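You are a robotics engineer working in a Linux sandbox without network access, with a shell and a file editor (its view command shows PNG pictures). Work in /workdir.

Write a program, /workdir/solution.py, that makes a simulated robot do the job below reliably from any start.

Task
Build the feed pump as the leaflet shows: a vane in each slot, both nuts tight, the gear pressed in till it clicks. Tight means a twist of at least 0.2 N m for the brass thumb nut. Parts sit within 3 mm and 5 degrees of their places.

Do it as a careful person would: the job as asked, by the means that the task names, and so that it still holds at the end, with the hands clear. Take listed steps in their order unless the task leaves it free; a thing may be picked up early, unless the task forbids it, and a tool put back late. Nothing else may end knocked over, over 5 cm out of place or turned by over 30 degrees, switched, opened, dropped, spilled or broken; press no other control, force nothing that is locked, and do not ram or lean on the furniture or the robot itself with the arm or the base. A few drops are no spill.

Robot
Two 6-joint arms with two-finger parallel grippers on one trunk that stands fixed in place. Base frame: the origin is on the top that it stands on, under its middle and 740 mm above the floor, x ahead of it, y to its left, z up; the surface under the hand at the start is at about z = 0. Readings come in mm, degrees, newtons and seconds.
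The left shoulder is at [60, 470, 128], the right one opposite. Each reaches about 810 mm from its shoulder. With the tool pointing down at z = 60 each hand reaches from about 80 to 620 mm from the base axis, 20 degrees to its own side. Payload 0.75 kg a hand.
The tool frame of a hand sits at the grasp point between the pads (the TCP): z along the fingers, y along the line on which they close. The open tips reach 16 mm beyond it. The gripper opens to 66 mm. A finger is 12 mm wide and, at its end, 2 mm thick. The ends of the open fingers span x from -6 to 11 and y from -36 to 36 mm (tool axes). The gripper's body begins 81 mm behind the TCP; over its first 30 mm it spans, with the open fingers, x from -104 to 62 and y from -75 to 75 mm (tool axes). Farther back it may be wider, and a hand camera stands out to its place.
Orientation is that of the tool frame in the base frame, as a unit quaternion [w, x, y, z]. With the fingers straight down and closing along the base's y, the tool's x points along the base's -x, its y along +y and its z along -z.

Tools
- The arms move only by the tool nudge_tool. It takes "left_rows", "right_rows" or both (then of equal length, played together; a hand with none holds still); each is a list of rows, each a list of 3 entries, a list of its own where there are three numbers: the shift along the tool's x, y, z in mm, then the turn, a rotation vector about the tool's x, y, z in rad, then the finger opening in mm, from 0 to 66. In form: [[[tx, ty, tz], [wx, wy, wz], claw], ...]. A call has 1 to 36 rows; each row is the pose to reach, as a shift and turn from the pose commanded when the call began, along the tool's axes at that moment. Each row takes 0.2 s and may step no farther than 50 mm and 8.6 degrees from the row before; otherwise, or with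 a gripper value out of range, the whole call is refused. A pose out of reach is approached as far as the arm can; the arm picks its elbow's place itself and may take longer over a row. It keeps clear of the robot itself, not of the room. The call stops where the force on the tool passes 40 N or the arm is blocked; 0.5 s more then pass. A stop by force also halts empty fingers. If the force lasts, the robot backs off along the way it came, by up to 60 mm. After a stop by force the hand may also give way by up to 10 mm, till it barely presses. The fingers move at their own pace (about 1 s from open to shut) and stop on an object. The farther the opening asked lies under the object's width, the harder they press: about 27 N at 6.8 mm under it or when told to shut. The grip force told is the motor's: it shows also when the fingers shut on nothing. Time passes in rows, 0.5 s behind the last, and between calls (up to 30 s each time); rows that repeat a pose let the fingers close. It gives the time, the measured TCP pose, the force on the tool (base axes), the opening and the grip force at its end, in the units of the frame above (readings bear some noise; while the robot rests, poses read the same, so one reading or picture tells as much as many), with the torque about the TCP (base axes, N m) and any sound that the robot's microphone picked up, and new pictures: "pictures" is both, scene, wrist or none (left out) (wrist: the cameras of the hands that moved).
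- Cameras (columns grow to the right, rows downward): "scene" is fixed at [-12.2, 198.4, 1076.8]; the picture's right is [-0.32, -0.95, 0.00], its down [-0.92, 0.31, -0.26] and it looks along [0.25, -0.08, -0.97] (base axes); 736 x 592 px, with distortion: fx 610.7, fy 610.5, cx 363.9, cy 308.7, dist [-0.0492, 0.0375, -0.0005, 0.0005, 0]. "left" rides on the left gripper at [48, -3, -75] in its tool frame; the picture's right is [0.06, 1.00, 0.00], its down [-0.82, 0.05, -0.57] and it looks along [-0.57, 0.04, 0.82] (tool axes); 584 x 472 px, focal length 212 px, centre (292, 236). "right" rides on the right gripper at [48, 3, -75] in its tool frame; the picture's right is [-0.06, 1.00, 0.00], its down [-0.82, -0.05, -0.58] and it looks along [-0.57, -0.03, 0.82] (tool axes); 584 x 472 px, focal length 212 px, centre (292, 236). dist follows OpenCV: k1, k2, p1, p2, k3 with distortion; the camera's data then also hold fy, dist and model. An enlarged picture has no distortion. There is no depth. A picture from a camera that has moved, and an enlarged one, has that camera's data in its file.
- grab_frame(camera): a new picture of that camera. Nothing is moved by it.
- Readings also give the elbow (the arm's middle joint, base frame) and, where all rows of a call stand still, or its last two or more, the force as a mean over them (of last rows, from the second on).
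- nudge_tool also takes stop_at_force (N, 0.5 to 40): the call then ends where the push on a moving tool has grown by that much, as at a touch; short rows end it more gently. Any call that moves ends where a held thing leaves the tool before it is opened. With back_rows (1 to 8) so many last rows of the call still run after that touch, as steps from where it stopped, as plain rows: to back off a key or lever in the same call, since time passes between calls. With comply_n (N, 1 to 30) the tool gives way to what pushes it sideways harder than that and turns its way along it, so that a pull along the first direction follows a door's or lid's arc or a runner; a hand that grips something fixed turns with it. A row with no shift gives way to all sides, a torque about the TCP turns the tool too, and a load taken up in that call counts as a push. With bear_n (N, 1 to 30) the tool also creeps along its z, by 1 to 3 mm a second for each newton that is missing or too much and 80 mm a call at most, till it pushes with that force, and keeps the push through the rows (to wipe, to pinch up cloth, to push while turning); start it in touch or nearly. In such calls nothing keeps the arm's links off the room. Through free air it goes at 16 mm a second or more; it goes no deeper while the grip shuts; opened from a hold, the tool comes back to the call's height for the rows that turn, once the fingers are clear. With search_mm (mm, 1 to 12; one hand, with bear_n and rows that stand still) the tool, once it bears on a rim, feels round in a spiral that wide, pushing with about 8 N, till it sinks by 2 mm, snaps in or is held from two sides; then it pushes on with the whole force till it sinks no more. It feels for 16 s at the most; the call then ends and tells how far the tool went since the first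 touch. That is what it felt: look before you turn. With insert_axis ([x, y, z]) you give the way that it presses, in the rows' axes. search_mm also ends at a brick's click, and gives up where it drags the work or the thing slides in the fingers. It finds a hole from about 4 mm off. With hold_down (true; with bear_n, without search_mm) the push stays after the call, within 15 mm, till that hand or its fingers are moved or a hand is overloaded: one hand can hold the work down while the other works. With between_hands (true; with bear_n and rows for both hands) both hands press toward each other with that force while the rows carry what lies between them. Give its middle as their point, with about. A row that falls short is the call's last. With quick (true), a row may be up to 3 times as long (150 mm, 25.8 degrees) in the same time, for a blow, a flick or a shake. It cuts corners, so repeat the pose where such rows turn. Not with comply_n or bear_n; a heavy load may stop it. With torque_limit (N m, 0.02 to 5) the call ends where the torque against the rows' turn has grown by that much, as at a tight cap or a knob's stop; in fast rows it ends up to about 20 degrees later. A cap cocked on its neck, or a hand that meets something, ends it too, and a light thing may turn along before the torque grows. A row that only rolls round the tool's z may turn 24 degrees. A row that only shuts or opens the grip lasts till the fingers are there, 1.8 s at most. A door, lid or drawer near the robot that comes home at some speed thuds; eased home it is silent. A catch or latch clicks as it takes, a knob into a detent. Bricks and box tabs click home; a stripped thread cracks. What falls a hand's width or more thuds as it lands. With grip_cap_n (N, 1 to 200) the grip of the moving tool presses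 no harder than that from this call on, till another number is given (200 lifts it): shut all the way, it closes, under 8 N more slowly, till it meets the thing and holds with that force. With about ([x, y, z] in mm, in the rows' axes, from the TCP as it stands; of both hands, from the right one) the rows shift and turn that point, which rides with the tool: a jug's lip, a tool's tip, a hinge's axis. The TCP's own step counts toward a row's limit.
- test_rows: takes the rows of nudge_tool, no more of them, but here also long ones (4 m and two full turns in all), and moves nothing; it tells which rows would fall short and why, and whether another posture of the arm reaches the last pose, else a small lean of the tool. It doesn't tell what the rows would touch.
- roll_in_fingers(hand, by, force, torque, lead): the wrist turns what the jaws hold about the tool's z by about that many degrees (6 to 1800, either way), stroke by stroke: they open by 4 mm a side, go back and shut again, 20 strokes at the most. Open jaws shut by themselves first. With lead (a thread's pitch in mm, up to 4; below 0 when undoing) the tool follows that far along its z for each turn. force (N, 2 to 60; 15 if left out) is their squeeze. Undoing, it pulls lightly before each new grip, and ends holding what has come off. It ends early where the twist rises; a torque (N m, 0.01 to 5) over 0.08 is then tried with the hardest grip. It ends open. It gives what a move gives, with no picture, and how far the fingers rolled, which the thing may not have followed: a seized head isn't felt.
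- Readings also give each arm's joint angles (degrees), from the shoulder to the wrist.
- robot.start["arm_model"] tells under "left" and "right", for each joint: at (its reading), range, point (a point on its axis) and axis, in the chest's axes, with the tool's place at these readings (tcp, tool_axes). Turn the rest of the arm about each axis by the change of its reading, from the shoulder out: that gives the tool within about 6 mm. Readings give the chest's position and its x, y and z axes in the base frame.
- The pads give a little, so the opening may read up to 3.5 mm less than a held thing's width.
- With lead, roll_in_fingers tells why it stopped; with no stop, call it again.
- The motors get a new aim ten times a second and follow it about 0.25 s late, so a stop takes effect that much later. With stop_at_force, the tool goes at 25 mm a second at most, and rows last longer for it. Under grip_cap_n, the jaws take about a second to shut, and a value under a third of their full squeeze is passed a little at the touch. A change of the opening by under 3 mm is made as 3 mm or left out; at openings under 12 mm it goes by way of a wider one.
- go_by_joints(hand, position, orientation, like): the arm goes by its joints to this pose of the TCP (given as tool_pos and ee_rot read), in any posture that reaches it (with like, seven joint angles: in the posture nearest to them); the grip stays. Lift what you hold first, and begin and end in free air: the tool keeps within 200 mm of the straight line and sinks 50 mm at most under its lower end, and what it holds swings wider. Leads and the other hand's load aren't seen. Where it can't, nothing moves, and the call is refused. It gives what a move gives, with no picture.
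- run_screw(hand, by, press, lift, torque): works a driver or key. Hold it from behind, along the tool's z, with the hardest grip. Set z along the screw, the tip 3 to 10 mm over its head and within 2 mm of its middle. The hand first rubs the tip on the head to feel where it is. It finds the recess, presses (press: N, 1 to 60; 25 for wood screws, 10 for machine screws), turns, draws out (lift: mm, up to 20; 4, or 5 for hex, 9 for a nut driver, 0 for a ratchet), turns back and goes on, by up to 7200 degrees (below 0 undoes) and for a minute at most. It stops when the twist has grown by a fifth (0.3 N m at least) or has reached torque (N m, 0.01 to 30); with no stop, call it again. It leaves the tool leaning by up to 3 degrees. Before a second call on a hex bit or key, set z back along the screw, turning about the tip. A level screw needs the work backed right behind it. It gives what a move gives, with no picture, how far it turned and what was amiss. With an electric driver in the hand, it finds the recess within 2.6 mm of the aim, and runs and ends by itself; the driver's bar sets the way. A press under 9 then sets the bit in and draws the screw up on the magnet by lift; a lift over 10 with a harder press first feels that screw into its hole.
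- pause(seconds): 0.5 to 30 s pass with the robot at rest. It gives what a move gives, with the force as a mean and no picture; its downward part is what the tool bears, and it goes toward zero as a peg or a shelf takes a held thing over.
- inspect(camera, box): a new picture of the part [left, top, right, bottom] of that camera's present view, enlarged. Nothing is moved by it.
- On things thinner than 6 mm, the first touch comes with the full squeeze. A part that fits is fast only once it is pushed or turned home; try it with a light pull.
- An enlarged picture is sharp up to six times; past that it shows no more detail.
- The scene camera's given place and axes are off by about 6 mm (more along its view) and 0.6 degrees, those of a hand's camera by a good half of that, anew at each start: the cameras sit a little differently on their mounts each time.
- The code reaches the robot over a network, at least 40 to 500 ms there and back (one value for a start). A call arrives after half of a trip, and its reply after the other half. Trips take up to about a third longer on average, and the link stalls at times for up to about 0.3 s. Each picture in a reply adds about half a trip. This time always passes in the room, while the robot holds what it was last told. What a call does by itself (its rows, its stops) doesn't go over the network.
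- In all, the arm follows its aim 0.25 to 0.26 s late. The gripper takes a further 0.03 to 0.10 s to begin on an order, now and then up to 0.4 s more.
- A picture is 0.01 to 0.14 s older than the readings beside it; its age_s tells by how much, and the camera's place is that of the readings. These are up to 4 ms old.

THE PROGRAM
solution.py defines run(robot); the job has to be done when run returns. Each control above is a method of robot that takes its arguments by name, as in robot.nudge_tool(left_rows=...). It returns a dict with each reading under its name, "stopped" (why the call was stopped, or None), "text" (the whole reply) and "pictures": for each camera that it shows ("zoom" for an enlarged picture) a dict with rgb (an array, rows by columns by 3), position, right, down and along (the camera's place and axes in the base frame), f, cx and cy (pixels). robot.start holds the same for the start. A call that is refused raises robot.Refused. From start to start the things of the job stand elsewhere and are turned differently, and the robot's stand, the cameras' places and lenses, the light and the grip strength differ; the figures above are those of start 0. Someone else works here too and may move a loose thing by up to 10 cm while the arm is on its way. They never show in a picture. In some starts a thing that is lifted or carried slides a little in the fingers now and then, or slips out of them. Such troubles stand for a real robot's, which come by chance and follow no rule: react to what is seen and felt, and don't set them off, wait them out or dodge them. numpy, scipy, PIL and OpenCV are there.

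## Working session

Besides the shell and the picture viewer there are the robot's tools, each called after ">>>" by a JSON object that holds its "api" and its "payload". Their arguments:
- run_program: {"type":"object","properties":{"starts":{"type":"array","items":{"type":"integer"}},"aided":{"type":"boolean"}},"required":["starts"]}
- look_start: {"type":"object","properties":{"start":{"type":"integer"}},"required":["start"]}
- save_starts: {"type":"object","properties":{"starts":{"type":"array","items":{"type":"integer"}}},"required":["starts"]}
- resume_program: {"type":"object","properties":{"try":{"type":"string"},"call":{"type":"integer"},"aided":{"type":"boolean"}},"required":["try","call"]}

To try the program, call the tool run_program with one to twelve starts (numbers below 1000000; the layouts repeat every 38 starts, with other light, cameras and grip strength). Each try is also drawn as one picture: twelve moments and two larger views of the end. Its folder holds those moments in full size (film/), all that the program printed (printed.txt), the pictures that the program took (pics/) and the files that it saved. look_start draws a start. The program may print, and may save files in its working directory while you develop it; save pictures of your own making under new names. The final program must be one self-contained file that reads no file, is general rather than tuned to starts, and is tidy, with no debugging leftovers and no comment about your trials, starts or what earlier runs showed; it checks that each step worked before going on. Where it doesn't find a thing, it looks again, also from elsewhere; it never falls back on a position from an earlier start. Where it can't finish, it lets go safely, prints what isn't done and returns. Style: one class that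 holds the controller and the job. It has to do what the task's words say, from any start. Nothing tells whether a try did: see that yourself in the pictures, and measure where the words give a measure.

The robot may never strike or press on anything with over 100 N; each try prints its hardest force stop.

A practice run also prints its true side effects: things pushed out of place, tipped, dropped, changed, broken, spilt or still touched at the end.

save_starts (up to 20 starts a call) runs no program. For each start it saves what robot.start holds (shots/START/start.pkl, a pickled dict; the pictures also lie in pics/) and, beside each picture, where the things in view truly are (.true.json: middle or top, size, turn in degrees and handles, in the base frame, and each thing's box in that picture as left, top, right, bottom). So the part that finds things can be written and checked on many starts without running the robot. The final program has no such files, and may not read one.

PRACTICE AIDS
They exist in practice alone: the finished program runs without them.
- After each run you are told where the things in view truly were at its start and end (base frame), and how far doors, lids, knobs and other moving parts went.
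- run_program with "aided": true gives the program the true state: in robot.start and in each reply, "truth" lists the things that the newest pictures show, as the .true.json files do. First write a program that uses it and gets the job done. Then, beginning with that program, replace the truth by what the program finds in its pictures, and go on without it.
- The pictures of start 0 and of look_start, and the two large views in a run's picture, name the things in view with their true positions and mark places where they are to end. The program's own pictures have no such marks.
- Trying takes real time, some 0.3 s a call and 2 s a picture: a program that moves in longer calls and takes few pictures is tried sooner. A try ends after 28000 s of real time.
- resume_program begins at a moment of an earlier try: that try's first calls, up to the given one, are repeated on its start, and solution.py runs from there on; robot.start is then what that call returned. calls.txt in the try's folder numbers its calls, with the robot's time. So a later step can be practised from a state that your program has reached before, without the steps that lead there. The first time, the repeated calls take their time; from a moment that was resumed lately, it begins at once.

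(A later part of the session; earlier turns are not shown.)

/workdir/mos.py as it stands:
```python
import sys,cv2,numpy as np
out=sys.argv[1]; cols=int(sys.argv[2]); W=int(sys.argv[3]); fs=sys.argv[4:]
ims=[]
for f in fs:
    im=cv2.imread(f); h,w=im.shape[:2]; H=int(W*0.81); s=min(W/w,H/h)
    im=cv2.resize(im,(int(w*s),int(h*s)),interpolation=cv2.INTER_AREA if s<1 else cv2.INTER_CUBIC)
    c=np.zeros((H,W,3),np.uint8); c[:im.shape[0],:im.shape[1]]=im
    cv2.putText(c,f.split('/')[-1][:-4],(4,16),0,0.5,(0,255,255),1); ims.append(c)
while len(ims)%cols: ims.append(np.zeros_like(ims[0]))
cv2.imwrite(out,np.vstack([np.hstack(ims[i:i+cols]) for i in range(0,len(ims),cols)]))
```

```bash
cd /workdir; cat src/c_arm.py
```

```text
# ---------------------------------------------------------------- the controller

ARM_ERRORS = np.r_[np.array([1.5, 1.5, 1.5, 3, 3, 3]) * DEG, .005, .015, .015, .03, .03, .003, 10, 10, 10]
EASY_POSTURE = np.array([50, 25, 85, 0, 70, 0]) * DEG
LOCAL_ERRORS = np.r_[.7, .7, .8, np.full(3, .25 * DEG)]
FIT_ERRORS = np.r_[.12, .12, .6, .5 * DEG, .5 * DEG, .15 * DEG]
ASKEW_ERRORS = np.r_[10, 10, 10, np.full(3, 12 * DEG)]
EDGE_ERROR = .1
JOINT_STIFFNESS = np.array([43, 265, 227, 10, 37, 10]) * 1000.
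JOINT_SAG = np.array([(0, 0, -.25, 0, -.05, 0), (0, -1.03, -.08, 0, 0, 0), (0, -.14, -.04, 0, 0, 0)]) * DEG
JOINT_FRICTION = np.array([(.09, .35, .3, .09, .17, .11), (0, .55, 0, 0, 0, 0), (0, .08, .02, 0, 0, 0)]) * DEG
JOINT_SCATTER = np.array([.05, .12, .08, .12, .14, .1]) * DEG
CAMERA_MOUNTS = {'left': pose((47, -2.9, -74.7), rotation((-.4895, -.4613, 1.459))),
                 'right': pose((47, 2.9, -74.7), rotation((-.4684, -.4975, 1.5738)))}
PICTURE_SIZE = np.array([584, 472])
TIP, PADS = np.array([(3.4, 0, 16), (3, 0, 12)])
TIP_CORNERS = np.array([(-1.5, 0, 16), (8.4, 0, 16)])
OPEN = 66
UPRIGHT = 38 * DEG
ATTEMPTS = 12
STROKE = 180 * DEG
GRASP_ERRORS = np.r_[.6, .4, .6, 1 * DEG, .7 * DEG, 1.5 * DEG]
SLIDE_ERRORS = np.r_[.35, .3, .45, .7 * DEG, 1 * DEG, 1 * DEG]
SLIDES = (0, 2.5, 4, 5.5, 7, 8.5)
PITCHES = np.r_[-42:0:6, 6:43:6] * DEG
LIKE_POSE = np.r_[12, 12, 12, np.full(3, 7 * DEG)]
TRAVEL_LEVEL = 105
DETOURS = [(370, 150), (290, 150), (330, 300)]
MAP_CELL, CLUTTER_TOP, LEAFLET_TOP, LEAFLET_SLOPE = 3, 28, 270, .25
MAP = level_grid((330, 40), (420, 660), 0, MAP_CELL)
POSTS = [(0, 0, 48, 118), (0, 0, 20, 1000), (60, 470, 75, 200), (60, -470, 75, 200)]
Trouble = RuntimeError
PARKING = {'left': 35 * DEG, 'right': 5 * DEG}
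LOOKOUTS = {'left': [(250, -6, (10, -35, -80)), (340, 1, (-78, -52, -26, 0)), (430, 8, (10, -18, -48, -78)),
                     (430, 18, (-50,))],
            'right': [(250, -6, (25, 75)), (340, 1, (78, 49, 20)), (430, 8, (22, 50, 78)), (430, 18, (40,))]}
SURVEY_BOX = [160, 0, 425, 214]


class PumpBuilder:
    """Finds the parts, keeps the arms calibrated against them and builds the pump.

    One Kalman filter holds what the arms' readings hide (joint offsets, a shift of the base and
    an error that fades with motion) together with the place and heading of each thing.
    """

    def __init__(self, robot):
        self.robot = robot
        self.reply = robot.start
        self.state, self.spread = np.zeros(0), np.zeros((0, 0))
        self.things = [Record(kind=kind, form=SHAPES[kind], slot=self.add_unknowns(np.ones(4)), base=None,
                              found=False, fast=False, last_seen=None, moves=0, turned=0) for kind in KIT]
        self.block = self.things[0]
        self.arms = [self.make_arm(hand) for hand in HANDS]
        self.views, self.room, self.costs, self.snapped = [], None, {}, False

    # ------------------------------------------------------------ kinematics

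    def make_arm(self, hand):
        model, chest = self.robot.start['arm_model'][hand], np.array(self.robot.start['chest position'])
        picture, (left, top, right, bottom) = self.robot.start['pictures'][hand], SURVEY_BOX
        table = colours(np.asarray(picture['rgb']))[top:bottom, left:right]
        axes = np.array(model['axis'])[JOINTS]
        arm = Record(hand=hand, zero=np.array(model['at'])[JOINTS] * DEG,
                     limits=np.array(model['range'])[JOINTS] * DEG,
                     axes=axes / np.linalg.norm(axes, axis=1)[:, None],
                     points=np.array(model['point'])[JOINTS] + chest,
                     home=pose(chest + model['tcp'], rotation(rotation_vector(np.array(model['tool_axes']).T))),
                     slot=self.add_unknowns(np.r_[ARM_ERRORS, LOCAL_ERRORS]), mount=CAMERA_MOUNTS[hand],
                     drift=np.zeros(6), opening=OPEN, held=None, grip=None, in_step=False, bumps=0, failures=[],
                     knows_camera=False, knows_block=False, focal=picture['f'],
                     table_colours=[np.median(table, axis=(0, 1))])
        arm.joints = arm.zero.copy()
        arm.looked_from = arm.aim = arm.zero.copy()
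        return arm

    def chain(self, arm, joints):
        """The tool's pose and its Jacobian."""
        R, shift, axes, points = np.eye(3), np.zeros(3), [], []
        for axis, point, angle in zip(arm.axes, arm.points, joints - arm.zero):
            axes.append(R @ axis)
            points.append(R @ point + shift)
            R = R @ rotation(axis * angle)
            shift = points[-1] - R @ point
        T = pose(shift, R) @ arm.home
        return T, np.vstack([np.cross(axes, T[:3, 3] - np.array(points)).T, np.transpose(axes)])

    def true_chain(self, arm, joints):
        errors = self.state[arm.slot]
        T, jacobian = self.chain(arm, joints + errors[:6] + errors[6:12] * (joints - EASY_POSTURE))
        return displaced(T, errors[15:] + np.r_[errors[12:15], 0, 0, 0]), jacobian

    def tool(self, arm):
        """Where the tool truly is."""
        return self.true_chain(arm, arm.joints)[0]

    def iterate(self, arm, target, joints):
        for _ in range(25):
            T, jacobian = self.true_chain(arm, joints)
            error = difference(T, target)
            if np.abs(error * (1, 1, 1, 200, 200, 200)).max() < .01:
                return joints
            step = np.linalg.lstsq(jacobian, error, rcond=None)[0]
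            joints = joints + step / max(1, np.abs(step).max() / .4)
        return None

    def bearing(self, arm, position):
        """Direction and distance of a place from the arm's waist."""
        x, y = np.asarray(position)[:2] - arm.points[0, :2]
        return np.arctan2(y, x), np.hypot(x, y)

    def solve(self, arm, target, near=None):
        """The joint readings at which the tool truly has this pose, or None.

        Without readings to stay `near`, a margin is kept to the limits of the joints.
        """
        seed = near
        if near is None:
            swing = wrapped(self.bearing(arm, target[:3, 3])[0] - self.bearing(arm, arm.home[:3, 3])[0])
            roll = arm.zero[5] + (heading(target) - heading(arm.home) - swing) * np.sign(arm.axes[5, 2])
            seed = np.r_[arm.zero[0] + swing * arm.axes[0, 2], EASY_POSTURE[1:5], wrapped(roll)]
        joints = self.iterate(arm, target, seed)
        if joints is None:
            return None
        margin = 1 * DEG if near is not None else 7 * DEG
        room = np.minimum(joints - arm.limits[:, 0], arm.limits[:, 1] - joints).min()
        return joints if room > margin and joints[2] > 22 * DEG + margin and abs(joints[3]) < 1.3 else None

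    def leaned(self, arm, target, angle):
        """The pose with the fingers swung outward from the arm's waist, about their tips."""
        around, tip = self.bearing(arm, target[:3, 3])[0], pose(carry(target, TIP))
        return tip @ pose(R=rotation(angle * np.array([np.sin(around), -np.cos(around), 0]))) @ inverse(tip) @ target

    def solve_loosely(self, arm, target, near=None):
        """Like `solve`, but the tool may lean as far as it has to."""
        for angle in (0, 4, -6, 8, 12, -14, 17, 23, 30):
            joints = self.solve(arm, self.leaned(arm, target, angle * DEG), near)
            if joints is not None:
                return joints
        return None

    # ------------------------------------------------------------ motion

    def note(self, reply):
        self.reply = reply
        self.snapped |= 'snap' in reply['text'].partition('heard:')[2]
        for arm in self.arms:
            read = pose(reply[arm.hand + '_tool_pos'], from_quaternion(reply[arm.hand + '_ee_rot']))
            joints = np.array(reply[arm.hand + '_joint angles'])[JOINTS] * DEG
            T, jacobian = self.chain(arm, joints)
            weights = np.r_[np.full(3, 1 / .07 ** 2), np.full(3, 1 / (.05 * DEG) ** 2)]
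            normal = jacobian.T * weights @ jacobian + np.eye(6) / (.05 * DEG) ** 2
            arm.joints = joints + np.linalg.solve(normal, jacobian.T * weights @ difference(T, read))
        return reply

    def width(self, arm):
        return self.reply[arm.hand + '_gripper_width']

    def aim_for(self, arm, joints, senses=0):
        """The aim that holds these readings against gravity, and friction if the joints are to move."""
        reach = self.bearing(arm, self.chain(arm, joints)[0][:3, 3])[1] / 400
        load = np.array([1, reach, reach * HANDLING[arm.held.kind].weight if arm.held else 0])
        return joints + arm.drift + load @ JOINT_SAG + senses * (load @ JOINT_FRICTION)

    def get_in_step(self, arm):
        """Rows count from the last order, which a stop leaves unknown; this gives a known one."""
        aim, arm.in_step = self.aim_for(arm, arm.joints), True
        T = self.chain(arm, aim)[0]
        try:
            self.note(self.robot.go_by_joints(hand=arm.hand, position=T[:3, 3].tolist(), like=np.insert(
                aim / DEG, 2, 0).tolist(), orientation=to_quaternion(T[:3, :3])))
        except self.robot.Refused:
            aim = arm.joints
        arm.aim = aim

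    def play(self, arm, aims, **options):
        """Sends joint aims as rows; false if the robot stopped short."""
        aims, k = [arm.aim, *aims], 1
        while k < len(aims):
            step = difference(self.chain(arm, aims[k - 1])[0], self.chain(arm, aims[k])[0])
            if np.linalg.norm(step[:3]) > 48 or np.linalg.norm(step[3:]) > 8.2 * DEG:
                aims.insert(k, (aims[k - 1] + aims[k]) / 2)
            else:
                k += 1
        for batch in np.array_split(aims[1:], (len(aims) + 34) // 36):
            back = inverse(self.chain(arm, arm.aim)[0])
            steps = [back @ self.chain(arm, aim)[0] for aim in batch]
            rows = [[T[:3, 3].tolist(), rotation_vector(T[:3, :3]).tolist(), float(arm.opening)] for T in steps]
            self.note(self.robot.nudge_tool(**{arm.hand + '_rows': rows}, **options))
            arm.aim = batch[-1]
            stop = self.reply['stopped']
            if stop:
                arm.aim = arm.joints
            if arm.held is not None and ('held thing' in (stop or '') or self.width(arm) < arm.held_width - 2.5):
                self.let_slip(arm)
            if stop:
                return False
        return True

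    def let_slip(self, arm):
        thing, arm.held = arm.held, None
        self.forget(thing, self.tool(arm)[:3, 3])
        raise Trouble(f'the {thing.kind} slipped out')

    def eased_path(self, arm, stations, pace):
        """Readings for each row on the way through the stations, slow at the start and at the end."""
        stations, lengths = np.vstack([arm.joints, *stations]), [0]
        for start, end in zip(stations, stations[1:]):
            step = self.chain(arm, (start + end) / 2)[1] @ (end - start)
            lengths.append(lengths[-1] + max(np.linalg.norm(step[:3]), np.linalg.norm(step[3:]) * pace / (7 * DEG)))
        marks = [0]
        while len(marks) == 1 or marks[-1] < lengths[-1]:
            marks.append(marks[-1] + min(pace, 6 + marks[-1], 2 + .5 * (lengths[-1] - marks[-1])))
        return np.array([np.interp(marks, lengths, readings) for readings in stations.T]).T

    def drive(self, arm, stations, pace=35, free=True, **options):
        """Leads the joints through these readings, each with a lead that overcomes its friction."""
        if not arm.in_step:
            self.get_in_step(arm)
        path = self.eased_path(arm, stations, pace)
        senses = np.clip(np.diff(path, axis=0) / (.002 * DEG), -1, 1)
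        aims = [self.aim_for(arm, joints, sense) for joints, sense in zip(path[1:], senses)]
        done = self.play(arm, aims + [aims[-1]] * 2 + [self.aim_for(arm, path[-1])], **options)
        if free and not done:
            stop, back = self.reply['stopped'], np.abs(path - arm.joints).sum(1).argmin()
            self.drive(arm, [path[max(0, back - 2)]], 10, False)
            arm.bumps += 1
            raise Trouble(stop)
        if free:
            error = path[-1] - arm.joints
            arm.drift = .9 * arm.drift + .2 * np.clip(error, -.5 * DEG, .5 * DEG)
            arm.in_step = np.abs(error).max() < 1.2 * DEG
        return done

    def miss(self, arm, target, point):
        """How far a point of the tool is from where the target pose has it, and the Jacobian of that."""
        T, jacobian = self.true_chain(arm, arm.joints)
        return difference(T @ pose(point), target @ pose(point)), lever(T[:3, :3] @ point) @ jacobian

    def settle(self, arm, target, point=TIP, within=(.4, 1.3, .6 * DEG), tries=6, free=True, slope=(0, 0)):
        """Trims the pose till `point` is `within` (sideways, in height, in turn) of its place.

        Sideways counts from a line through that place with this `slope`. Small steps of a joint scatter, so
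        each round moves only the joints that are worth it; one that stuck gets more lead the next time.
        """
        weights, stuck = np.diag(1 / np.repeat(within, (2, 1, 3))), np.zeros(6)
        weights[:2, 2] = -np.array(slope) / within[0]
        for attempt in range(tries + 1):
            error, jacobian = (weights @ part for part in self.miss(arm, target, point))
            if max(np.hypot(*error[:2]), abs(error[2]), np.linalg.norm(error[3:])) < 1:
                return True
            if attempt == tries:
                return False
            options = []
            for chosen in (list(c) for n in range(1, 7) for c in combinations(range(6), n)):
                step = np.zeros(6)
                step[chosen] = np.linalg.lstsq(jacobian[:, chosen], error, rcond=None)[0]
                scatter = (jacobian[:, chosen] * JOINT_SCATTER[chosen]) ** 2
                options.append((((error - jacobian @ step) ** 2).sum() + .3 * scatter.sum(), step))
            start, step = arm.joints, min(options, key=lambda option: option[0])[1]
            step /= max(1, np.abs(step).max() / (5 * DEG))
            stuck *= stuck * step > 0
            if not self.drive(arm, [start + step + stuck], free=free):
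                return False
            stuck = (stuck + np.sign(step) * JOINT_SCATTER * .6) * ((arm.joints - start) * step < .3 * step ** 2)

    def lag(self, arm, target):
        """How far the hand is above a target."""
        return -self.miss(arm, target, TIP)[0][2]

    def give(self, arm):
        """How far the joints, and with them the hand, give way to a push of 1 N from below."""
        rates = self.chain(arm, arm.joints)[1][2]
        return rates / JOINT_STIFFNESS, rates @ (rates / JOINT_STIFFNESS)

    def lower(self, arm, target, force, within, swing=None):
        """Sinks to `within` mm of a target below; false if something holds the hand up against that force.

        With `swing`, the joints' change for a rise of 1 mm, it goes by that and not in a straight line.
        """
        most, short = min(1.5 + force * self.give(arm)[1], 12), 0
        while (gap := self.lag(arm, target)) > within:
            depth = min(gap + short, most)
            if swing is None:
                done = self.glide(arm, backed_off(target, gap - depth), 5, free=False)
            else:
                done = self.drive(arm, [arm.joints - depth * swing], 4, free=False)
            sunk = gap - self.lag(arm, target)
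            short = max(depth - sunk, 0)
            if not done or short > .7 * most and sunk < .15:
                return gap - sunk < within
        return True

    def glide(self, arm, target, pace=20, **options):
        """A straight move of the tool; it leans only where it could not reach otherwise."""
        stations = self.line_of_stations(arm, arm.joints, target)
        if not stations:
            raise Trouble('a pose is out of reach')
        return self.drive(arm, stations, pace, **options)

    def line_of_stations(self, arm, joints, target):
        start, stations = self.true_chain(arm, joints)[0], []
        step = difference(start, target)
        count = int(max(np.linalg.norm(step[:3]) / 30, np.linalg.norm(step[3:]) / (15 * DEG))) + 1
        for k in range(count):
            joints = self.solve_loosely(arm, displaced(start, step * (k + 1) / count), joints)
            if joints is None:
                return []
            stations.append(joints)
        return stations

    def above(self, arm, joints):
        """Stations that take the hand up till it, and what it holds, clears all on the table."""
        T = self.true_chain(arm, joints)[0]
        rise = TRAVEL_LEVEL - carry(T, self.outline(arm)[:, :3])[:, 2].min()
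        return self.line_of_stations(arm, joints, backed_off(T, rise)) if rise > 3 else []

    def travel(self, arm, target):
        """Up, across on a way that clears the tall things, and down to the target."""
        goal = self.solve_loosely(arm, target)
        if goal is None:
            raise Trouble('a pose is out of reach')
        if np.linalg.norm(target[:3, 3] - self.parking(arm)[:3, 3]) > 1:
            self.park(self.other(arm))
        up, down = self.above(arm, arm.joints), self.above(arm, goal)[::-1] + [goal]
        ends = [(up or [arm.joints])[-1], down[0]]
        ways = [[]] + [[self.drawn_in(arm, joints, *via) for joints in ends] for via in DETOURS]
        ways.sort(key=lambda way: self.crowding_along(arm, [ends[0], *way, ends[1]]) + len(way))
        self.drive(arm, up + ways[arm.bumps % len(ways)] + down, 45)
        arm.bumps = 0

    def drawn_in(self, arm, joints, distance, height):
        """The same swing of the waist and roll of the wrist, with the hand elsewhere."""
        around = self.bearing(arm, self.true_chain(arm, joints)[0][:3, 3])[0]
        inner = self.solve_loosely(arm, self.polar_pose(arm, around, distance, height))
        return joints if inner is None else np.r_[inner[:5], joints[5]]

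    def polar_pose(self, arm, around, distance, height, lean=0):
        """A pose by direction and distance from the arm's waist, with the camera on the inner side."""
        x, y = arm.points[0, :2] + distance * np.array([np.cos(around), np.sin(around)])
        return tool_down((x, y, height), around + np.pi, lean)

    def other(self, arm):
        return self.arms[arm is self.arms[0]]

    def parking(self, arm):
        return self.polar_pose(arm, PARKING[arm.hand], 230, 290)

    def park(self, arm):
        if np.linalg.norm(difference(self.tool(arm), self.parking(arm))[:3]) > 60:
            self.travel(arm, self.parking(arm))

    def set_fingers(self, arm, opening, **options):
        arm.opening = float(np.clip(opening, 0, OPEN))
        return self.play(arm, [arm.aim], **options)

    def twist(self, arm, opening, angle):
        """Sets the fingers, then rolls the hand clockwise; gives the twist in N m that it bears at the end."""
        turns = [*np.linspace(0, angle, int(abs(angle) / (23 * DEG)) + 2), angle, angle, angle]
        rows = [[[0, 0, 0], [0, 0, float(turn)], opening] for turn in turns]
        self.note(self.robot.nudge_tool(**{arm.hand + '_rows': rows}))
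        arm.aim, arm.opening = arm.aim - np.eye(6)[5] * angle * np.sign(arm.axes[5, 2]), opening
        if self.reply['stopped']:
            arm.aim = arm.joints
            raise Trouble(self.reply['stopped'])
        return self.reply[arm.hand + '_wrist_torque'][2]

    # ------------------------------------------------------------ the filter

    def add_unknowns(self, errors):
        count = len(self.state)
        self.state = np.r_[self.state, np.zeros(len(errors))]
        self.spread = np.pad(self.spread, (0, len(errors)))
        slot = np.arange(count, len(self.state))
        self.spread[slot, slot] = np.square(errors)
        return slot

    def put(self, thing, T, error, turn_error, height_error=.2):
        """Forgets what was known of a thing's place and takes this one; a fitted part's is on the block."""
        T = T @ inverse(thing.form.rest)
        self.state[thing.slot] = *T[:3, 3], heading(T)
        self.spread[thing.slot], self.spread[:, thing.slot] = 0, 0
        self.spread[thing.slot, thing.slot] = np.square([error, error, height_error, turn_error])

    def forget(self, thing, last_seen=None):
        thing.last_seen = self.place_of(thing)[:3, 3] if last_seen is None else last_seen
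        thing.found, thing.fast, thing.base = False, False, None

    def unsettle(self, thing, error, turn_error):
        """Allows for a shift of the thing that has not been seen."""
        self.spread[thing.slot, thing.slot] += np.square([error, error, 0, turn_error])

    def place_of(self, thing):
        T = upright(*self.state[thing.slot]) @ thing.form.rest
        return T if thing.base is None else self.place_of(thing.base) @ T

    def fade_local_error(self, arm):
        keep = np.exp(-np.sum(((arm.joints - arm.looked_from) / (.5, .5, .5, .5, .5, 1.5)) ** 2) - .002)
        local, arm.looked_from = arm.slot[15:], arm.joints
        self.state[local] *= keep
        self.spread[local] *= keep
        self.spread[:, local] *= keep
        self.spread[local, local] += (1 - keep ** 2) * LOCAL_ERRORS ** 2

    def sighting_slopes(self, arm, thing):
        """How the unknowns shift the pose at which this arm's camera sees a thing."""
        (T, jacobian), place = self.true_chain(arm, arm.joints), self.place_of(thing)[:3, 3]
        slopes = np.zeros((6, len(self.state)))
        slopes[:, arm.slot] = -lever(place - T[:3, 3]) @ np.c_[jacobian, jacobian * (arm.joints - EASY_POSTURE),
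                                                               np.eye(6)[:, :3], np.eye(6)]
        frame = np.eye(4)
        for link in filter(None, (thing.base, thing)):
            origin = carry(frame, self.state[link.slot[:3]])
            slopes[:, link.slot] = (lever(place - origin) @ np.kron(np.eye(2), frame[:3, :3]))[:, [0, 1, 2, 5]]
            frame = self.place_of(link)
        return slopes

    def absorb(self, arm, thing, fit):
        """Learns from a sighting, unless it is too far from what was expected."""
        T, slopes = self.place_of(thing), self.sighting_slopes(arm, thing)
        to_foot = lever(-T[:3, 2] * thing.form.edges[:, 2].max())
        in_depth = np.r_[T[:3, 3] - (self.tool(arm) @ arm.mount)[:3, 3], 0, 0, 0] * EDGE_ERROR / thing.form.size
        expected = (slopes @ self.spread @ slopes.T + 4 * fit.spread + to_foot * FIT_ERRORS ** 2 @ to_foot.T
                    + np.outer(in_depth, in_depth))
        surprise = difference(T, fit.pose)
        if surprise @ np.linalg.solve(expected, surprise) > 40:
            return False
        gain = self.spread @ slopes.T @ np.linalg.inv(expected)
        self.state += gain @ surprise
        self.spread -= gain @ expected @ gain.T
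        return True

    # ------------------------------------------------------------ looking

    def box_round(self, arm, points):
        """The part of the hand camera's picture that shows these points."""
        whole = Record(camera=self.tool(arm) @ arm.mount, f=arm.focal, centre=PICTURE_SIZE / 2)
        pixels = np.clip(project(whole, points)[0], 0, PICTURE_SIZE)
        size = np.clip((np.ptp(pixels, axis=0) / PICTURE_SIZE).max(), 1 / 6, 1) * PICTURE_SIZE
        corner = np.clip((pixels.min(0) + pixels.max(0) - size) / 2, 0, PICTURE_SIZE - size)
        return np.rint(np.r_[corner, corner + size]).astype(int).tolist()

    def photograph(self, arm, points=None):
        """A view from the hand's camera, enlarged to show these points or all that lies before the fingers."""
        box = SURVEY_BOX if points is None else self.box_round(arm, points)
        picture = self.robot.inspect(camera=arm.hand, box=box)['pictures']['zoom']
        view = make_view(picture, self.tool(arm) @ arm.mount)
        view.table_colour = np.median(arm.table_colours, axis=0)
        for side in (-1, 1):
            corners = project(view, carry(self.tool(arm), finger_corners(self.width(arm), side)))[0]
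            ends = [corners[k] + 40 * (corners[k] - corners[near]) for k, near in ((4, 3), (0, 1))]
            wedge = np.rint(np.vstack([corners, ends])).astype(np.int32)
            cv2.fillPoly(view.free, [wedge], 0)
            cv2.polylines(view.free, [wedge], True, 0, int(4 + view.f / 80))
        return view

    def standing(self):
        """The things whose place is known and that no hand holds."""
        return [thing for thing in self.things if thing.found and (thing.base or thing).found
                and all(thing is not arm.held for arm in self.arms)]

    def occluders(self, arm, but=None):
        solids = [(self.place_of(thing), thing.form) for thing in self.standing() if thing is not but]
        if arm.held is not None and arm.held is not but:
            solids.append((self.tool(arm) @ arm.grip, arm.held.form))
        return solids

    def calibrate_camera(self, arm):
        """Finds the camera's place on the hand from the open fingers' edges."""
        edges = []
        for side in (-1, 1):
            corners = finger_corners(self.width(arm), side)
            edges += [line(a, b, .7) for a, b in zip(corners, corners[1:])]
        fingers, T = shape(0, edges, []), self.tool(arm)
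        view = self.photograph(arm, carry(T, [(14, -52, 14), (14, 52, 14), (-16, -48, -24), (-16, 48, -24)]))
        view.free[:] = 1
        points = fingers.edges[::3, :3]
        outward = np.cross(fingers.edges[::3, 3:], points - arm.mount[:3, 3]) * -np.sign(points[:, 1:2])
        outward /= np.linalg.norm(outward, axis=1)[:, None]
        shifts = np.mgrid[-9:10, -9:10, -10:11].reshape(3, -1).T
        light, dark = (sample(view.tone.mean(2), project(view, carry(T, points + shifts[:, None] + gap * outward))[0])
                       for gap in (.8, -.8))
        start = T @ pose(shifts[np.clip(light - dark, -1, 2).mean(1).argmax()])
        turning = lever(-T[:3, :3] @ arm.mount[:3, 3])
        spread = turning @ np.diag(np.r_[3., 3, 3, np.full(3, .5 * DEG)] ** 2) @ turning.T
        fit = fit_shape(view, fingers, start, spread, (2, 1, .5))
        if fit.score > .7:
            arm.mount = inverse(fit.pose) @ view.camera
        return fit.score > .7

    def doubts(self, arm, thing):
        """The spread of the pose at which a thing will be seen, and how far aside it may be."""
        slopes = self.sighting_slopes(arm, thing)
        spread = slopes @ self.spread @ slopes.T + np.diag((ASKEW_ERRORS / 3 if thing.form.askew else FIT_ERRORS) ** 2)
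        return spread, 3.5 * np.sqrt(max(spread[0, 0], spread[1, 1]))

    def sight(self, arm, thing, score=.45):
        """Looks at a thing where it is expected; false if it isn't there. Its top plate also tells of the block."""
        self.fade_local_error(arm)
        view = self.photograph(arm, surroundings(thing.form, self.place_of(thing), 4 + self.doubts(arm, thing)[1]))
        plates = [part for part in self.things if part.base is thing and part.fast and part.form.size > 50]
        return any([self.measure(arm, part, view, score) for part in plates[-1:] + [thing]])

    def measure(self, arm, thing, view, score=.45):
        """Fits a thing to a view from where the arm is now, and learns from that."""
        (spread, doubt), T = self.doubts(arm, thing), self.place_of(thing)
        view.camera, view.occluders = self.tool(arm) @ arm.mount, self.occluders(arm, thing)
        starts = [T]
        if doubt > 3:
            foot, step = T @ inverse(thing.form.rest), 4 * DEG
            swing = int(min(3 * np.sqrt(spread[5, 5]), thing.form.period / 2) / step)
            matches = match_shape(view, thing.form, foot[:3, 3], (doubt, doubt), heading(foot) + step * np.arange(
                -swing, swing + 1), .2 + thing.form.size / 70, 1 + 2 * (doubt > 8))
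            starts += [start for _, start in matches]
        reaches = (6, 3, 1.5, .8) if doubt > 20 else (3, 1.5, .8) if doubt > 6 else (1.5, .8)
        fit = best_fit(view, thing.form, starts, 4 * spread, reaches)
        if thing.kind == 'vane' and thing.base is None:
            fit.score *= min(1, red_overlap(view, thing.form, fit.pose) / .7)
        if fit.score <= score or fit.seen <= .12:
            return False
        if thing.form.askew:
            self.lay_askew(thing, thing.form, fit.pose)
        return self.absorb(arm, thing, fit)

    def lay_askew(self, thing, form, T):
        """Gives a part the tilt of this pose; its place is left to the sighting that follows."""
        thing.form = tipped(form, T[:3, :3], askew=True)
        self.put(thing, T, 80, 20 * DEG, 80)

    def sight_held(self, arm, errors=SLIDE_ERRORS, slides=SLIDES):
        """Measures how the held thing sits in the fingers, where it may slide down or pitch; false if it can't."""
        T, form, small = self.tool(arm), arm.held.form, arm.held.kind == 'vane'
        view = self.photograph(arm, surroundings(form, T @ arm.grasped, 10))
        axes, red = np.kron(np.eye(2), T[:3, :3]), red_parts(view)

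        def guess(pitch, slide):
            pitched = pose(PADS, rotation((0, pitch, 0))) @ pose(-PADS) @ arm.grasped
            looseness = 3 if (slide or pitch) and not small else 1
            start, spread = raised(T @ pitched, -slide), axes * (looseness * errors) ** 2 @ axes.T
            fit = fit_shape(view, form, start, spread, (2.5, 1.2, .5) if looseness > 1 else (1.5, .8, .5))
            step, inside = difference(start, fit.pose), silhouette(view, form, fit.pose) & (view.free > 0)
            cover = min(1, red[inside].mean() / .9) if small and inside.any() else 1
            return fit.score * cover - .01 * step @ np.linalg.solve(spread, step) - .04 * (slide > 0), fit.pose

        for pitches, needed in (([0], .35), (PITCHES, .48)):
            merit, seen = max((guess(*shift) for shift in product(pitches, slides)), key=lambda option: option[0])
            if merit > needed:
                arm.grip = inverse(T) @ seen
                return True
        return False
```

```bash
cd /workdir; cat dev/dbg.py | head -120; cat dev/exp_full.py; cat dev/exp_res.py; grep -v -E "inspect$|nudge_tool$" runs/062_start304/calls.txt | head -30
```

```text
import sys,os,pickle,time,numpy as np,cv2,traceback
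sys.path.insert(0,'/workdir')
import pump
from pump import *
np.set_printoptions(suppress=True,linewidth=220,precision=2)
KIND={'feed pump block':'block','bronze wear plate':'plate','pump liner':'liner','pump cover':'cover','pump rotor':'rotor','pump vane':'vane','brass thumb nut':'nut','drive gear':'gear'}
LOG=[None]; NFIT=[0]; FITS=[]; T0=time.time()
def log(*a):
    if LOG[0] is None: LOG[0]=open('log.txt','w')
    print(*a,file=LOG[0]); LOG[0].flush()
def d6(v): return np.r_[v[:3],v[3:]/DEG]
def fname(kind,form): return kind+('' if form is SHAPES[kind] else '@' if form.askew else '~%d'%[f is form for f in FALLEN[kind]].index(True))
def allforms(): return [f for k in SHAPES for f in [SHAPES[k]]+FALLEN.get(k,[])]
_fit=pump.best_fit
def fit_hook(view,form,starts,spread,*a,**k):
    f=_fit(view,form,starts,spread,*a,**k); FITS.append((view,form,starts,f)); return f
pump.best_fit=fit_hook
def draw(view,fits,tag,form=None):
    im=view.rgb.copy(); c=cv2.morphologyEx(view.free,cv2.MORPH_GRADIENT,np.ones((2,2),np.uint8))>0; im[c]=(0,128,255)
    for f in fits:
        if f.seen:
            P=carry(f.pose,visible_edges(form or f.form,f.pose,view.camera[:3,3])[:,:3]); P=P[in_sight(view,P)]
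            for p in project(view,P)[0]: cv2.circle(im,(int(p[0]*16),int(p[1]*16)),14,(0,255,0),-1,cv2.LINE_AA,4)
    NFIT[0]+=1; cv2.imwrite(f'f{NFIT[0]:03d}_{tag}.jpg',im[...,::-1],[1,85]); return f'#{NFIT[0]}'
def flush_fits(tag):
    if not FITS: return ''
    view,form,start,f=max(FITS,key=lambda x:x[3].score*x[3].seen**.5); sc='/'.join(f'{x[3].score:.2f}' for x in FITS); FITS.clear()
    return f'{draw(view,[f],tag,form)} score {sc} seen {f.seen:.2f}'
class Link:
    def __init__(s,robot): s._r=robot; s.n=0; s.start=robot.start; s.Refused=robot.Refused; s.truth=robot.start.get('truth')
    def __getattr__(s,k):
        f=getattr(s._r,k)
        def g(**kw):
            s.n+=1; r=f(**kw)
            if r.get('truth'): s.truth=r['truth']
            if r.get('stopped'): log('   STOP',s.n,k,r['stopped'])
            for l in r.get('text','').split('\n'):
                if 'heard' in l: log('   HEARD',s.n,k,l)
            return r
        return g
class Debug(PumpBuilder):
    def __init__(s,robot):
        super().__init__(Link(robot))
    def say(s,*a): log(f'[{s.robot.n} t{s.reply["t"]:.0f} r{time.time()-T0:.0f}]',*a)
    def calibrate_camera(s,arm):
        ok=super().calibrate_camera(arm); s.say('mount',arm.hand,ok,d6(difference(CAMERA_MOUNTS[arm.hand],arm.mount))); return ok
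    def absorb(s,arm,thing,fit):
        s.inn=d6(difference(s.place_of(thing),fit.pose)); return super().absorb(arm,thing,fit)
    def twist(s,arm,opening,angle):
        r=super().twist(arm,opening,angle)
        if angle>=0: s.say('   twist',opening,round(angle/DEG),r,'w',s.width(arm),'g',s.reply[arm.hand+'_grasp_force'])
        return r
    def dip(s,arm,entry):
        r=super().dip(arm,entry); T=s.tool(arm); d=carry(T,arm.grip[:3,3])-carry(entry,arm.grip[:3,3]); u=np.array([T[0,0],T[1,0]]); u/=np.linalg.norm(u)
        s.say('DIP',arm.held.kind,bool(r),np.array([d[:2]@u,d[0]*u[1]-d[1]*u[0],d[2]]),'r',round(s.bearing(arm,T[:3,3])[1]),arm.hand[0],'out',round(float(np.cos(s.bearing(arm,T[:3,3])[0]-heading(T))),2)); return r
    def measure(s,arm,thing,*a,**k):
        FITS.clear(); s.inn=None; ok=super().measure(arm,thing,*a,**k); x=s.state[thing.slot]
        s.say('sight',arm.hand[0],fname(thing.kind,thing.form),bool(ok),flush_fits(thing.kind),'inn',s.inn,'at',np.r_[x[:3],x[3]/DEG].round(1)); return ok
    def sight_held(s,arm,*a,**k):
        FITS.clear(); g=arm.grip; fs=[]; fit0=pump.fit_shape
        def hook(view,form,start,*a,**k):
            f=fit0(view,form,start,*a,**k); fs.append((view,f)); return f
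        pump.fit_shape=hook
        try: ok=super().sight_held(arm,*a,**k)
        finally: pump.fit_shape=fit0
        view,f=min(fs,key=lambda x:np.abs(x[1].pose-s.tool(arm)@arm.grip).max())
        s.say('held',arm.held.kind,arm.grip is not g,draw(view,[f],'held',arm.held.form),'score','/'.join(f'{x[1].score:.2f}' for x in fs[:6]),f'PITCH {f.score:.2f}' if len(fs)>6 else '','ref' if a else '','change',d6(difference(g,arm.grip)),'w',s.width(arm)); return ok
    def settle(s,arm,target,point=TIP,*a,**k):
        n=s.robot.n; e0=d6(s.miss(arm,target,point)[0]); ok=super().settle(arm,target,point,*a,**k)
        s.say('settle',ok,s.robot.n-n,e0[:3],'->',d6(s.miss(arm,target,point)[0])); return ok
    def find_parts(s,arm,view,forms,known):
        r=super().find_parts(arm,view,forms,known); FITS.clear()
        if forms: s.say('finds',arm.hand[0],draw(view,r,'scan'),[f'{fname(f.kind,f.form)} {f.score:.2f}' for f in r])
        return r
    def identify(s,arm,find,*a):
        FITS.clear(); seen=s.tool(arm)@arm.mount@find.local; spread=s.unknown_spread(arm); r=super().identify(arm,find,*a); fs=[x[3] for x in FITS]; b=max(fs,key=likelihood)
        if s.robot.truth is not None: s.keep('id',FITS[0][0],seen=seen,spread=spread,kind=find.kind,form=[f is find.form for f in allforms()].index(True),fallen_too=a[0],result=r and fname(r.kind,r.form))
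        s.say('  ident',find.kind,'->',r and fname(r.kind,r.form),draw(FITS[0][0],[b],'id'),[f'{fname(f.kind,f.form)} {f.score:.2f}/{f.weakest:.2f}'+(f' c{f.core:.2f}' if f.form.size>50 else '') for f in sorted(fs,key=likelihood)[::-1][:3]],f'seen {b.seen:.2f}',b.pose[:3,3].round()); FITS.clear(); return r
    def keep(s,tag,v,**k):
        pickle.dump(dict(png=cv2.imencode('.png',v.rgb)[1],f=v.f,centre=v.centre,camera=v.camera,free=np.packbits(v.free),truth=s.robot.truth,**k),open(f'{tag}_{s.robot.n:04d}.pkl','wb'))
    def scan_askew(s,arm,thing,*xy):
        t0=time.time(); FITS.clear(); n=s.robot.n; super().scan_askew(arm,thing,*xy); fs=sorted([x[3] for x in FITS if hasattr(x[3],'kind')],key=likelihood)[::-1]
        s.keep('askew',FITS[-1][0],kind=thing.kind,last=np.r_[xy,0],solids=[(t.kind,[f is t.form for f in allforms()+[t.form]].index(True),s.place_of(t)) for t in s.standing() if t is not thing])
        s.say('ASKEW',thing.kind,thing.found,draw(FITS[-1][0],fs[:2],'askew'),[f'{fname(f.kind,f.form)} {f.score:.2f}/{f.weakest:.2f}/{f.seen:.2f} {f.pose[:3,3].round()} {np.arccos(f.pose[2,2])/DEG:.0f}' for f in fs[:3]],f'{time.time()-t0:.0f}s'); FITS.clear()
    def enter(s,arm,fit):
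        n=len(s.missing()); s.inn=None; r=super().enter(arm,fit); s.say('  enter',fit.kind,r,'new' if len(s.missing())<n else 'old',s.inn); return r
    def chart(s):
        super().chart(); im=np.full(MAP.shape,255,np.uint8); im[s.room.clutter<0]=150; im[s.room.tall<0]=(200,80,80)
        for t in s.standing(): im[gap_to(t.form,s.place_of(t),MAP+(0,0,s.place_of(t)[2,3]+t.form.top-2))<1]=(0,0,200)
        cv2.imwrite('map.png',np.rot90(im[::-1],1)[:, :][::1])
    def plan(s,things,seats):
        t0=time.time(); p,t=super().plan(things,seats); k=p.pick
        s.say('PLAN',fname(t.kind,t.form),k.arm.hand,f'cost {p.cost:.1f} pick {k.cost:.1f} lean {k.lean/DEG:.0f} open {k.opening:.0f}','from',s.place_of(t)[:3,3].round(),'direct' if p.spot is None else ('spot',p.spot[:3,3].round(),p.spot[2,2].round(2)),f'{time.time()-t0:.1f}s'); return p,t
    def play(s,arm,aims,**k):
        rec=dict(n=s.robot.n,hand=arm.hand,q0=arm.joints.copy(),aim0=arm.aim.copy(),aims=np.array(aims),held=arm.held and arm.held.kind,goal=getattr(s,'goal',None),free=getattr(s,'free',None),drift=arm.drift.copy(),t0=s.reply['t']); s.goal=None
        try: return super().play(arm,aims,**k)
        finally:
            rec.update(q1=arm.joints.copy(),f=s.reply[arm.hand+'_ft_force'],tq=s.reply[arm.hand+'_wrist_torque'],stop=s.reply['stopped'],t1=s.reply['t'],pos=s.reply[arm.hand+'_tool_pos'])
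            with open('plays.pkl','ab') as f: pickle.dump(rec,f)
    def drive(s,arm,stations,*a,**k):
        s.goal=np.array(stations[-1]); s.free=k.get('free',True); return super().drive(arm,stations,*a,**k)
    def lower(s,arm,target,force,within,swing=None):
        n=s.robot.n; g=s.lag(arm,target); r=super().lower(arm,target,force,within,swing)
        s.say('   lower',bool(r),s.robot.n-n,f'{g:.1f} ->',d6(s.miss(arm,target,TIP)[0])[:3].round(1),s.reply[arm.hand+'_ft_force'],'swing' if swing is not None else ''); return r
    def set_fingers(s,arm,opening,**k):
        r=super().set_fingers(arm,opening,**k)
        if opening==0: s.say('closed',s.width(arm))
        return r
    def is_seated(s,arm,thing,*a):
        r=super().is_seated(arm,thing,*a); s.say('seated',thing.kind,r); return r
    def attempt(s,step,*d):
        if step.__name__=='ready': s.count=getattr(s,'count',0)+1; s.checkpoint(f'{s.count:02d}')
        elif step.__name__!='travel': s.say('STEP',step.__name__,*[x for x in d if isinstance(x,str)])
        if time.time()-T0>getattr(s,'limit',3000) and step.__name__=='ready': raise LookupError('the practice time is over')
        def wrapped_step(*d):
            try: return step(*d)
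            except Exception as e: s.say('TROUBLE',repr(e)); raise
        return super().attempt(wrapped_step,*d)
    def survey(s):
        super().survey(); n=layout_of(s); s.say('RESULT layout',n,s.compare(n),'red',[np.median(a.table_colours,axis=0) for a in s.arms])
import sys; sys.path.insert(0,'/workdir/dev')
from dbg import *
def run(robot):
    b=Debug(robot)
    try: b.build()
    except Exception: log(traceback.format_exc()); raise
    b.say('END')
import sys; sys.path.insert(0,'/workdir/dev')
from dbg import *
import glob
LIMIT=1300
def find(robot):
    for f in sorted(glob.glob('/workdir/runs/04[3-9]_*/cp_*.pkl')+glob.glob('/workdir/runs/0[5-9]*/cp_*.pkl')):
        d=pickle.load(open(f,'rb'))[3]
        if abs(d['reply']['t']-robot.start['t'])<3 and all(np.abs(np.subtract(d['reply'][k],robot.start[k])).max()<1.5 for k in('left_tool_pos','right_tool_pos')): return f
def run(robot):
    f=find(robot); print(f)
    b=Debug.resumed(robot,f); b.limit=time.time()-T0+LIMIT
    for t in b.things: t.form.__dict__.setdefault('round',t.kind in('nut','gear'))
    for a in b.arms: a.in_step=False
    try: b.work(); print('built')
    except LookupError as e: print('gave up',e)
    except Exception: log(traceback.format_exc()); raise
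    b.attempt(b.finish); b.say('END')
1 0.9 s go_by_joints
3 6.3 s go_by_joints
297 496.7 s go_by_joints
476 828.2 s go_by_joints
556 968.2 s go_by_joints
612 1066.1 s go_by_joints
677 1177.4 s go_by_joints
```

```bash
cd /workdir; F=$(python - <<'EOF'
import glob
fs=sorted(glob.glob('runs/062_start304/pics/*.png'))
print(' '.join(f for f in fs if 440<=int(f.split('/')[-1].split('_')[0])<=690))
EOF
); echo $F | wc -w; python mos.py m304.png 10 150 $F && echo ok; sed -n '465,480p;548,558p;604,614p' runs/062_start304/calls.txt | tr '\n' ';'
```

```text
9
ok
465 809.0 s nudge_tool;466 810.7 s nudge_tool;467 812.4 s nudge_tool;468 814.2 s nudge_tool;469 815.9 s nudge_tool;470 818.0 s nudge_tool;471 820.0 s nudge_tool;472 822.3 s nudge_tool;473 824.0 s nudge_tool;474 826.3 s nudge_tool;475 827.4 s nudge_tool;476 828.2 s go_by_joints;477 830.6 s nudge_tool;478 831.9 s nudge_tool;479 836.0 s nudge_tool;480 836.2 s inspect;548 954.8 s nudge_tool;549 956.5 s nudge_tool;550 958.2 s nudge_tool;551 960.0 s nudge_tool;552 961.7 s nudge_tool;553 963.8 s nudge_tool;554 966.0 s nudge_tool;555 967.2 s nudge_tool;556 968.2 s go_by_joints;557 970.5 s nudge_tool;558 971.8 s nudge_tool;604 1053.5 s nudge_tool;605 1055.2 s nudge_tool;606 1057.0 s nudge_tool;607 1058.7 s nudge_tool;608 1060.4 s nudge_tool;609 1062.1 s nudge_tool;610 1063.8 s nudge_tool;611 1065.2 s nudge_tool;612 1066.1 s go_by_joints;613 1068.4 s nudge_tool;614 1069.7 s nudge_tool;
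```

View /workdir/m304.png

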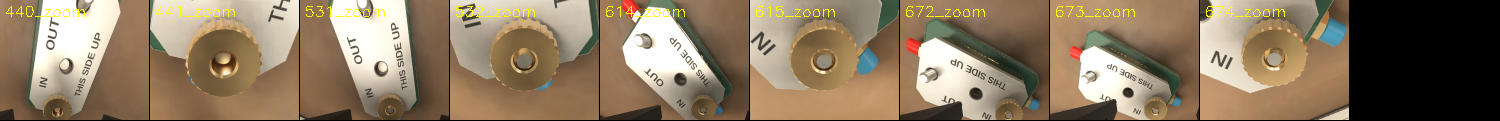

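```bash
cd /workdir; python - <<'EOF'
for run,a,b in (('062_start304',438,680),):
    L=[l.split() for l in open(f'runs/{run}/calls.txt')]
    t=[float(l[1]) for l in L]
    print(' '.join(f'{"|"+str(i+1)+":" if L[i][3]!="nudge_tool" else ""}{t[i]-t[i-1]:.1f}{"" if L[i][3]=="nudge_tool" else L[i][3][0].upper()}' for i in range(a,b)))
EOF
grep -n "go_by" runs/061_start286/calls.txt; grep -l "held thing" runs/0[3-6]*/printed.txt | head -20; grep -c "held thing" runs/05[5-9]*/log.txt runs/060*/log.txt | grep -v ":0"
```

```text
1.7 1.7 1.7 3.5 2.1 1.7 2.5 1.6 1.9 1.7 1.7 1.7 1.7 1.8 1.7 1.7 1.7 1.7 2.1 1.9 1.9 1.9 1.8 1.7 1.7 1.7 1.7 1.7 1.7 1.8 1.7 2.1 2.0 2.3 1.7 2.3 1.1 |476:0.8G 2.4 1.3 4.1 |480:0.2I |481:0.5I 2.1 1.7 1.7 1.8 1.5 1.5 1.9 1.7 2.1 1.5 1.9 1.8 1.7 1.7 1.7 1.7 1.7 1.7 1.7 1.7 2.1 1.5 2.0 1.7 2.1 1.9 1.7 1.7 1.7 1.7 1.7 1.8 1.7 1.7 1.8 2.1 1.5 1.5 1.9 1.9 1.5 1.5 2.1 1.7 1.7 2.0 1.7 1.7 1.8 1.7 1.7 1.7 2.1 1.5 1.5 1.5 1.9 1.7 1.7 1.7 2.5 2.1 1.8 1.7 1.7 1.7 1.7 1.7 1.7 1.8 1.7 2.1 2.2 1.2 |556:1.0G 2.3 1.3 2.7 |560:0.2I |561:0.5I 2.1 1.5 1.5 1.8 1.8 1.5 1.9 1.9 2.1 1.8 1.7 1.7 1.7 1.7 1.7 1.7 1.7 1.7 2.1 2.0 1.7 2.3 2.1 1.7 1.7 1.7 1.8 1.7 1.7 1.7 1.7 1.7 2.3 1.5 2.0 2.2 1.7 1.7 2.5 2.1 1.8 1.7 1.7 1.7 1.8 1.7 1.7 1.7 1.7 1.4 |612:0.9G 2.3 1.3 2.5 |616:0.2I |617:0.5I |618:0.6I 2.3 1.5 1.5 1.6 1.7 1.9 1.7 2.1 1.7 2.1 1.9 1.8 1.7 1.7 1.7 1.7 1.7 1.7 1.7 1.7 2.1 1.5 1.5 1.6 1.5 1.9 1.7 2.1 2.0 1.7 1.7 1.7 1.7 1.7 1.7 1.8 1.8 1.7 2.1 0.9 2.3 1.3 |661:0.2I |662:0.6I 8.3 |664:0.2I 2.8 |666:0.2I 2.0 1.7 1.9 1.8 1.5 1.3 |673:0.2I 2.2 2.9 1.7 |677:1.0G 5.7 |679:0.4I |680:1.7I
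1:1 0.8 s go_by_joints
3:3 5.7 s go_by_joints
149:149 250.8 s go_by_joints
516:516 874.2 s go_by_joints
565:565 960.6 s go_by_joints
runs/036_start110/printed.txt
runs/036_start111/printed.txt
runs/036_start113/printed.txt
runs/036_start81/printed.txt
runs/036_start85/printed.txt
runs/036_start92/printed.txt
runs/036_start94/printed.txt
runs/036_start97/printed.txt
runs/057_start256/printed.txt
runs/061_start286/printed.txt
runs/062_start304/printed.txt
runs/056_start244/log.txt:1
runs/058_start271/log.txt:2
runs/058_start272/log.txt:1
runs/060_start275/log.txt:1
runs/060_start277/log.txt:2
runs/060_start278/log.txt:1
runs/060_start279/log.txt:2
runs/060_start281/log.txt:1
runs/060_start282/log.txt:1
runs/060_start283/log.txt:3
runs/060_start284/log.txt:1
```

```bash
cd /workdir; grep -H "STOP.*held thing" runs/05[2-9]*/log.txt runs/060*/log.txt | cut -c1-120; grep -H "TROUBLE.*held thing" runs/0[4-6]*/log.txt | cut -c1-140; cat dev/tw.py | head -40
```

```text
runs/054_start240/log.txt:   STOP 127 nudge_tool stopped in row 6 (left hand): the held thing left the tool; the command
runs/054_start240/log.txt:   STOP 332 nudge_tool stopped in row 31 (left hand): the held thing left the tool; the comman
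runs/054_start241/log.txt:   STOP 161 nudge_tool stopped in row 8 (right hand): the held thing left the tool; the comman
runs/054_start241/log.txt:   STOP 184 nudge_tool stopped in row 6 (left hand): the held thing left the tool; the command
runs/054_start241/log.txt:   STOP 237 nudge_tool stopped in row 17 (left hand): the held thing left the tool; the comman
runs/054_start241/log.txt:   STOP 351 nudge_tool stopped in row 4 (left hand): the held thing left the tool; the command
runs/056_start244/log.txt:   STOP 732 nudge_tool stopped in row 7 (left hand): the held thing left the tool; the command
runs/058_start271/log.txt:   STOP 362 nudge_tool stopped in row 7 (right hand): the held thing left the tool; the comman
runs/058_start271/log.txt:   STOP 717 nudge_tool stopped in row 5 (left hand): the held thing left the tool; the command
runs/058_start272/log.txt:   STOP 169 nudge_tool stopped in row 13 (right hand): the held thing left the tool; the comma
runs/060_start275/log.txt:   STOP 557 nudge_tool stopped in row 6 (left hand): the held thing left the tool; the command
runs/060_start277/log.txt:   STOP 91 nudge_tool stopped in row 3 (left hand): the held thing left the tool; the commande
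runs/060_start277/log.txt:   STOP 709 nudge_tool stopped in row 7 (right hand): the held thing left the tool; the comman
runs/060_start278/log.txt:   STOP 165 nudge_tool stopped in row 10 (right hand): the held thing left the tool; the comma
runs/060_start279/log.txt:   STOP 360 nudge_tool stopped in row 7 (left hand): the held thing left the tool; the command
runs/060_start279/log.txt:   STOP 640 nudge_tool stopped in row 7 (right hand): the held thing left the tool; the comman
runs/060_start281/log.txt:   STOP 155 nudge_tool stopped in row 8 (right hand): the held thing left the tool; the comman
runs/060_start282/log.txt:   STOP 118 nudge_tool stopped in row 8 (left hand): the held thing left the tool; the command
runs/060_start283/log.txt:   STOP 339 nudge_tool stopped in row 7 (left hand): the held thing left the tool; the command
runs/060_start283/log.txt:   STOP 491 nudge_tool stopped in row 7 (right hand): the held thing left the tool; the comman
runs/060_start283/log.txt:   STOP 543 nudge_tool stopped in row 28 (left hand): the held thing left the tool; the comman
runs/060_start284/log.txt:   STOP 118 nudge_tool stopped in row 5 (left hand): the held thing left the tool; the command
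import sys,re,glob
for d in sorted(sum((glob.glob(f'/workdir/runs/{a}*') for a in sys.argv[1:]),[])):
    out=[]
    for l in open(d+'/log.txt'):
        if 'STEP tighten' in l: out.append('\n  '+l.split()[0][1:]+':')
        m=re.search(r'twist (\S+) (\d+) (\S+) w (\S+) g (\S+)',l)
        if m: out.append(('%d'%round(100*float(m[3]))) if m[1]!='0' else ('|w%s/g%s'%(m[4],m[5]) if m[2]=='0' else '')+' w%d'%round(100*float(m[3])))
        if 'STOP' in l and 'held' in l: out.append('STOP')
    print(d[-12:],re.sub(' +',' ',' '.join(out)))
```

```bash
cd /workdir; cp dev/exp_full.py solution.py
```

```text
(no output)
```

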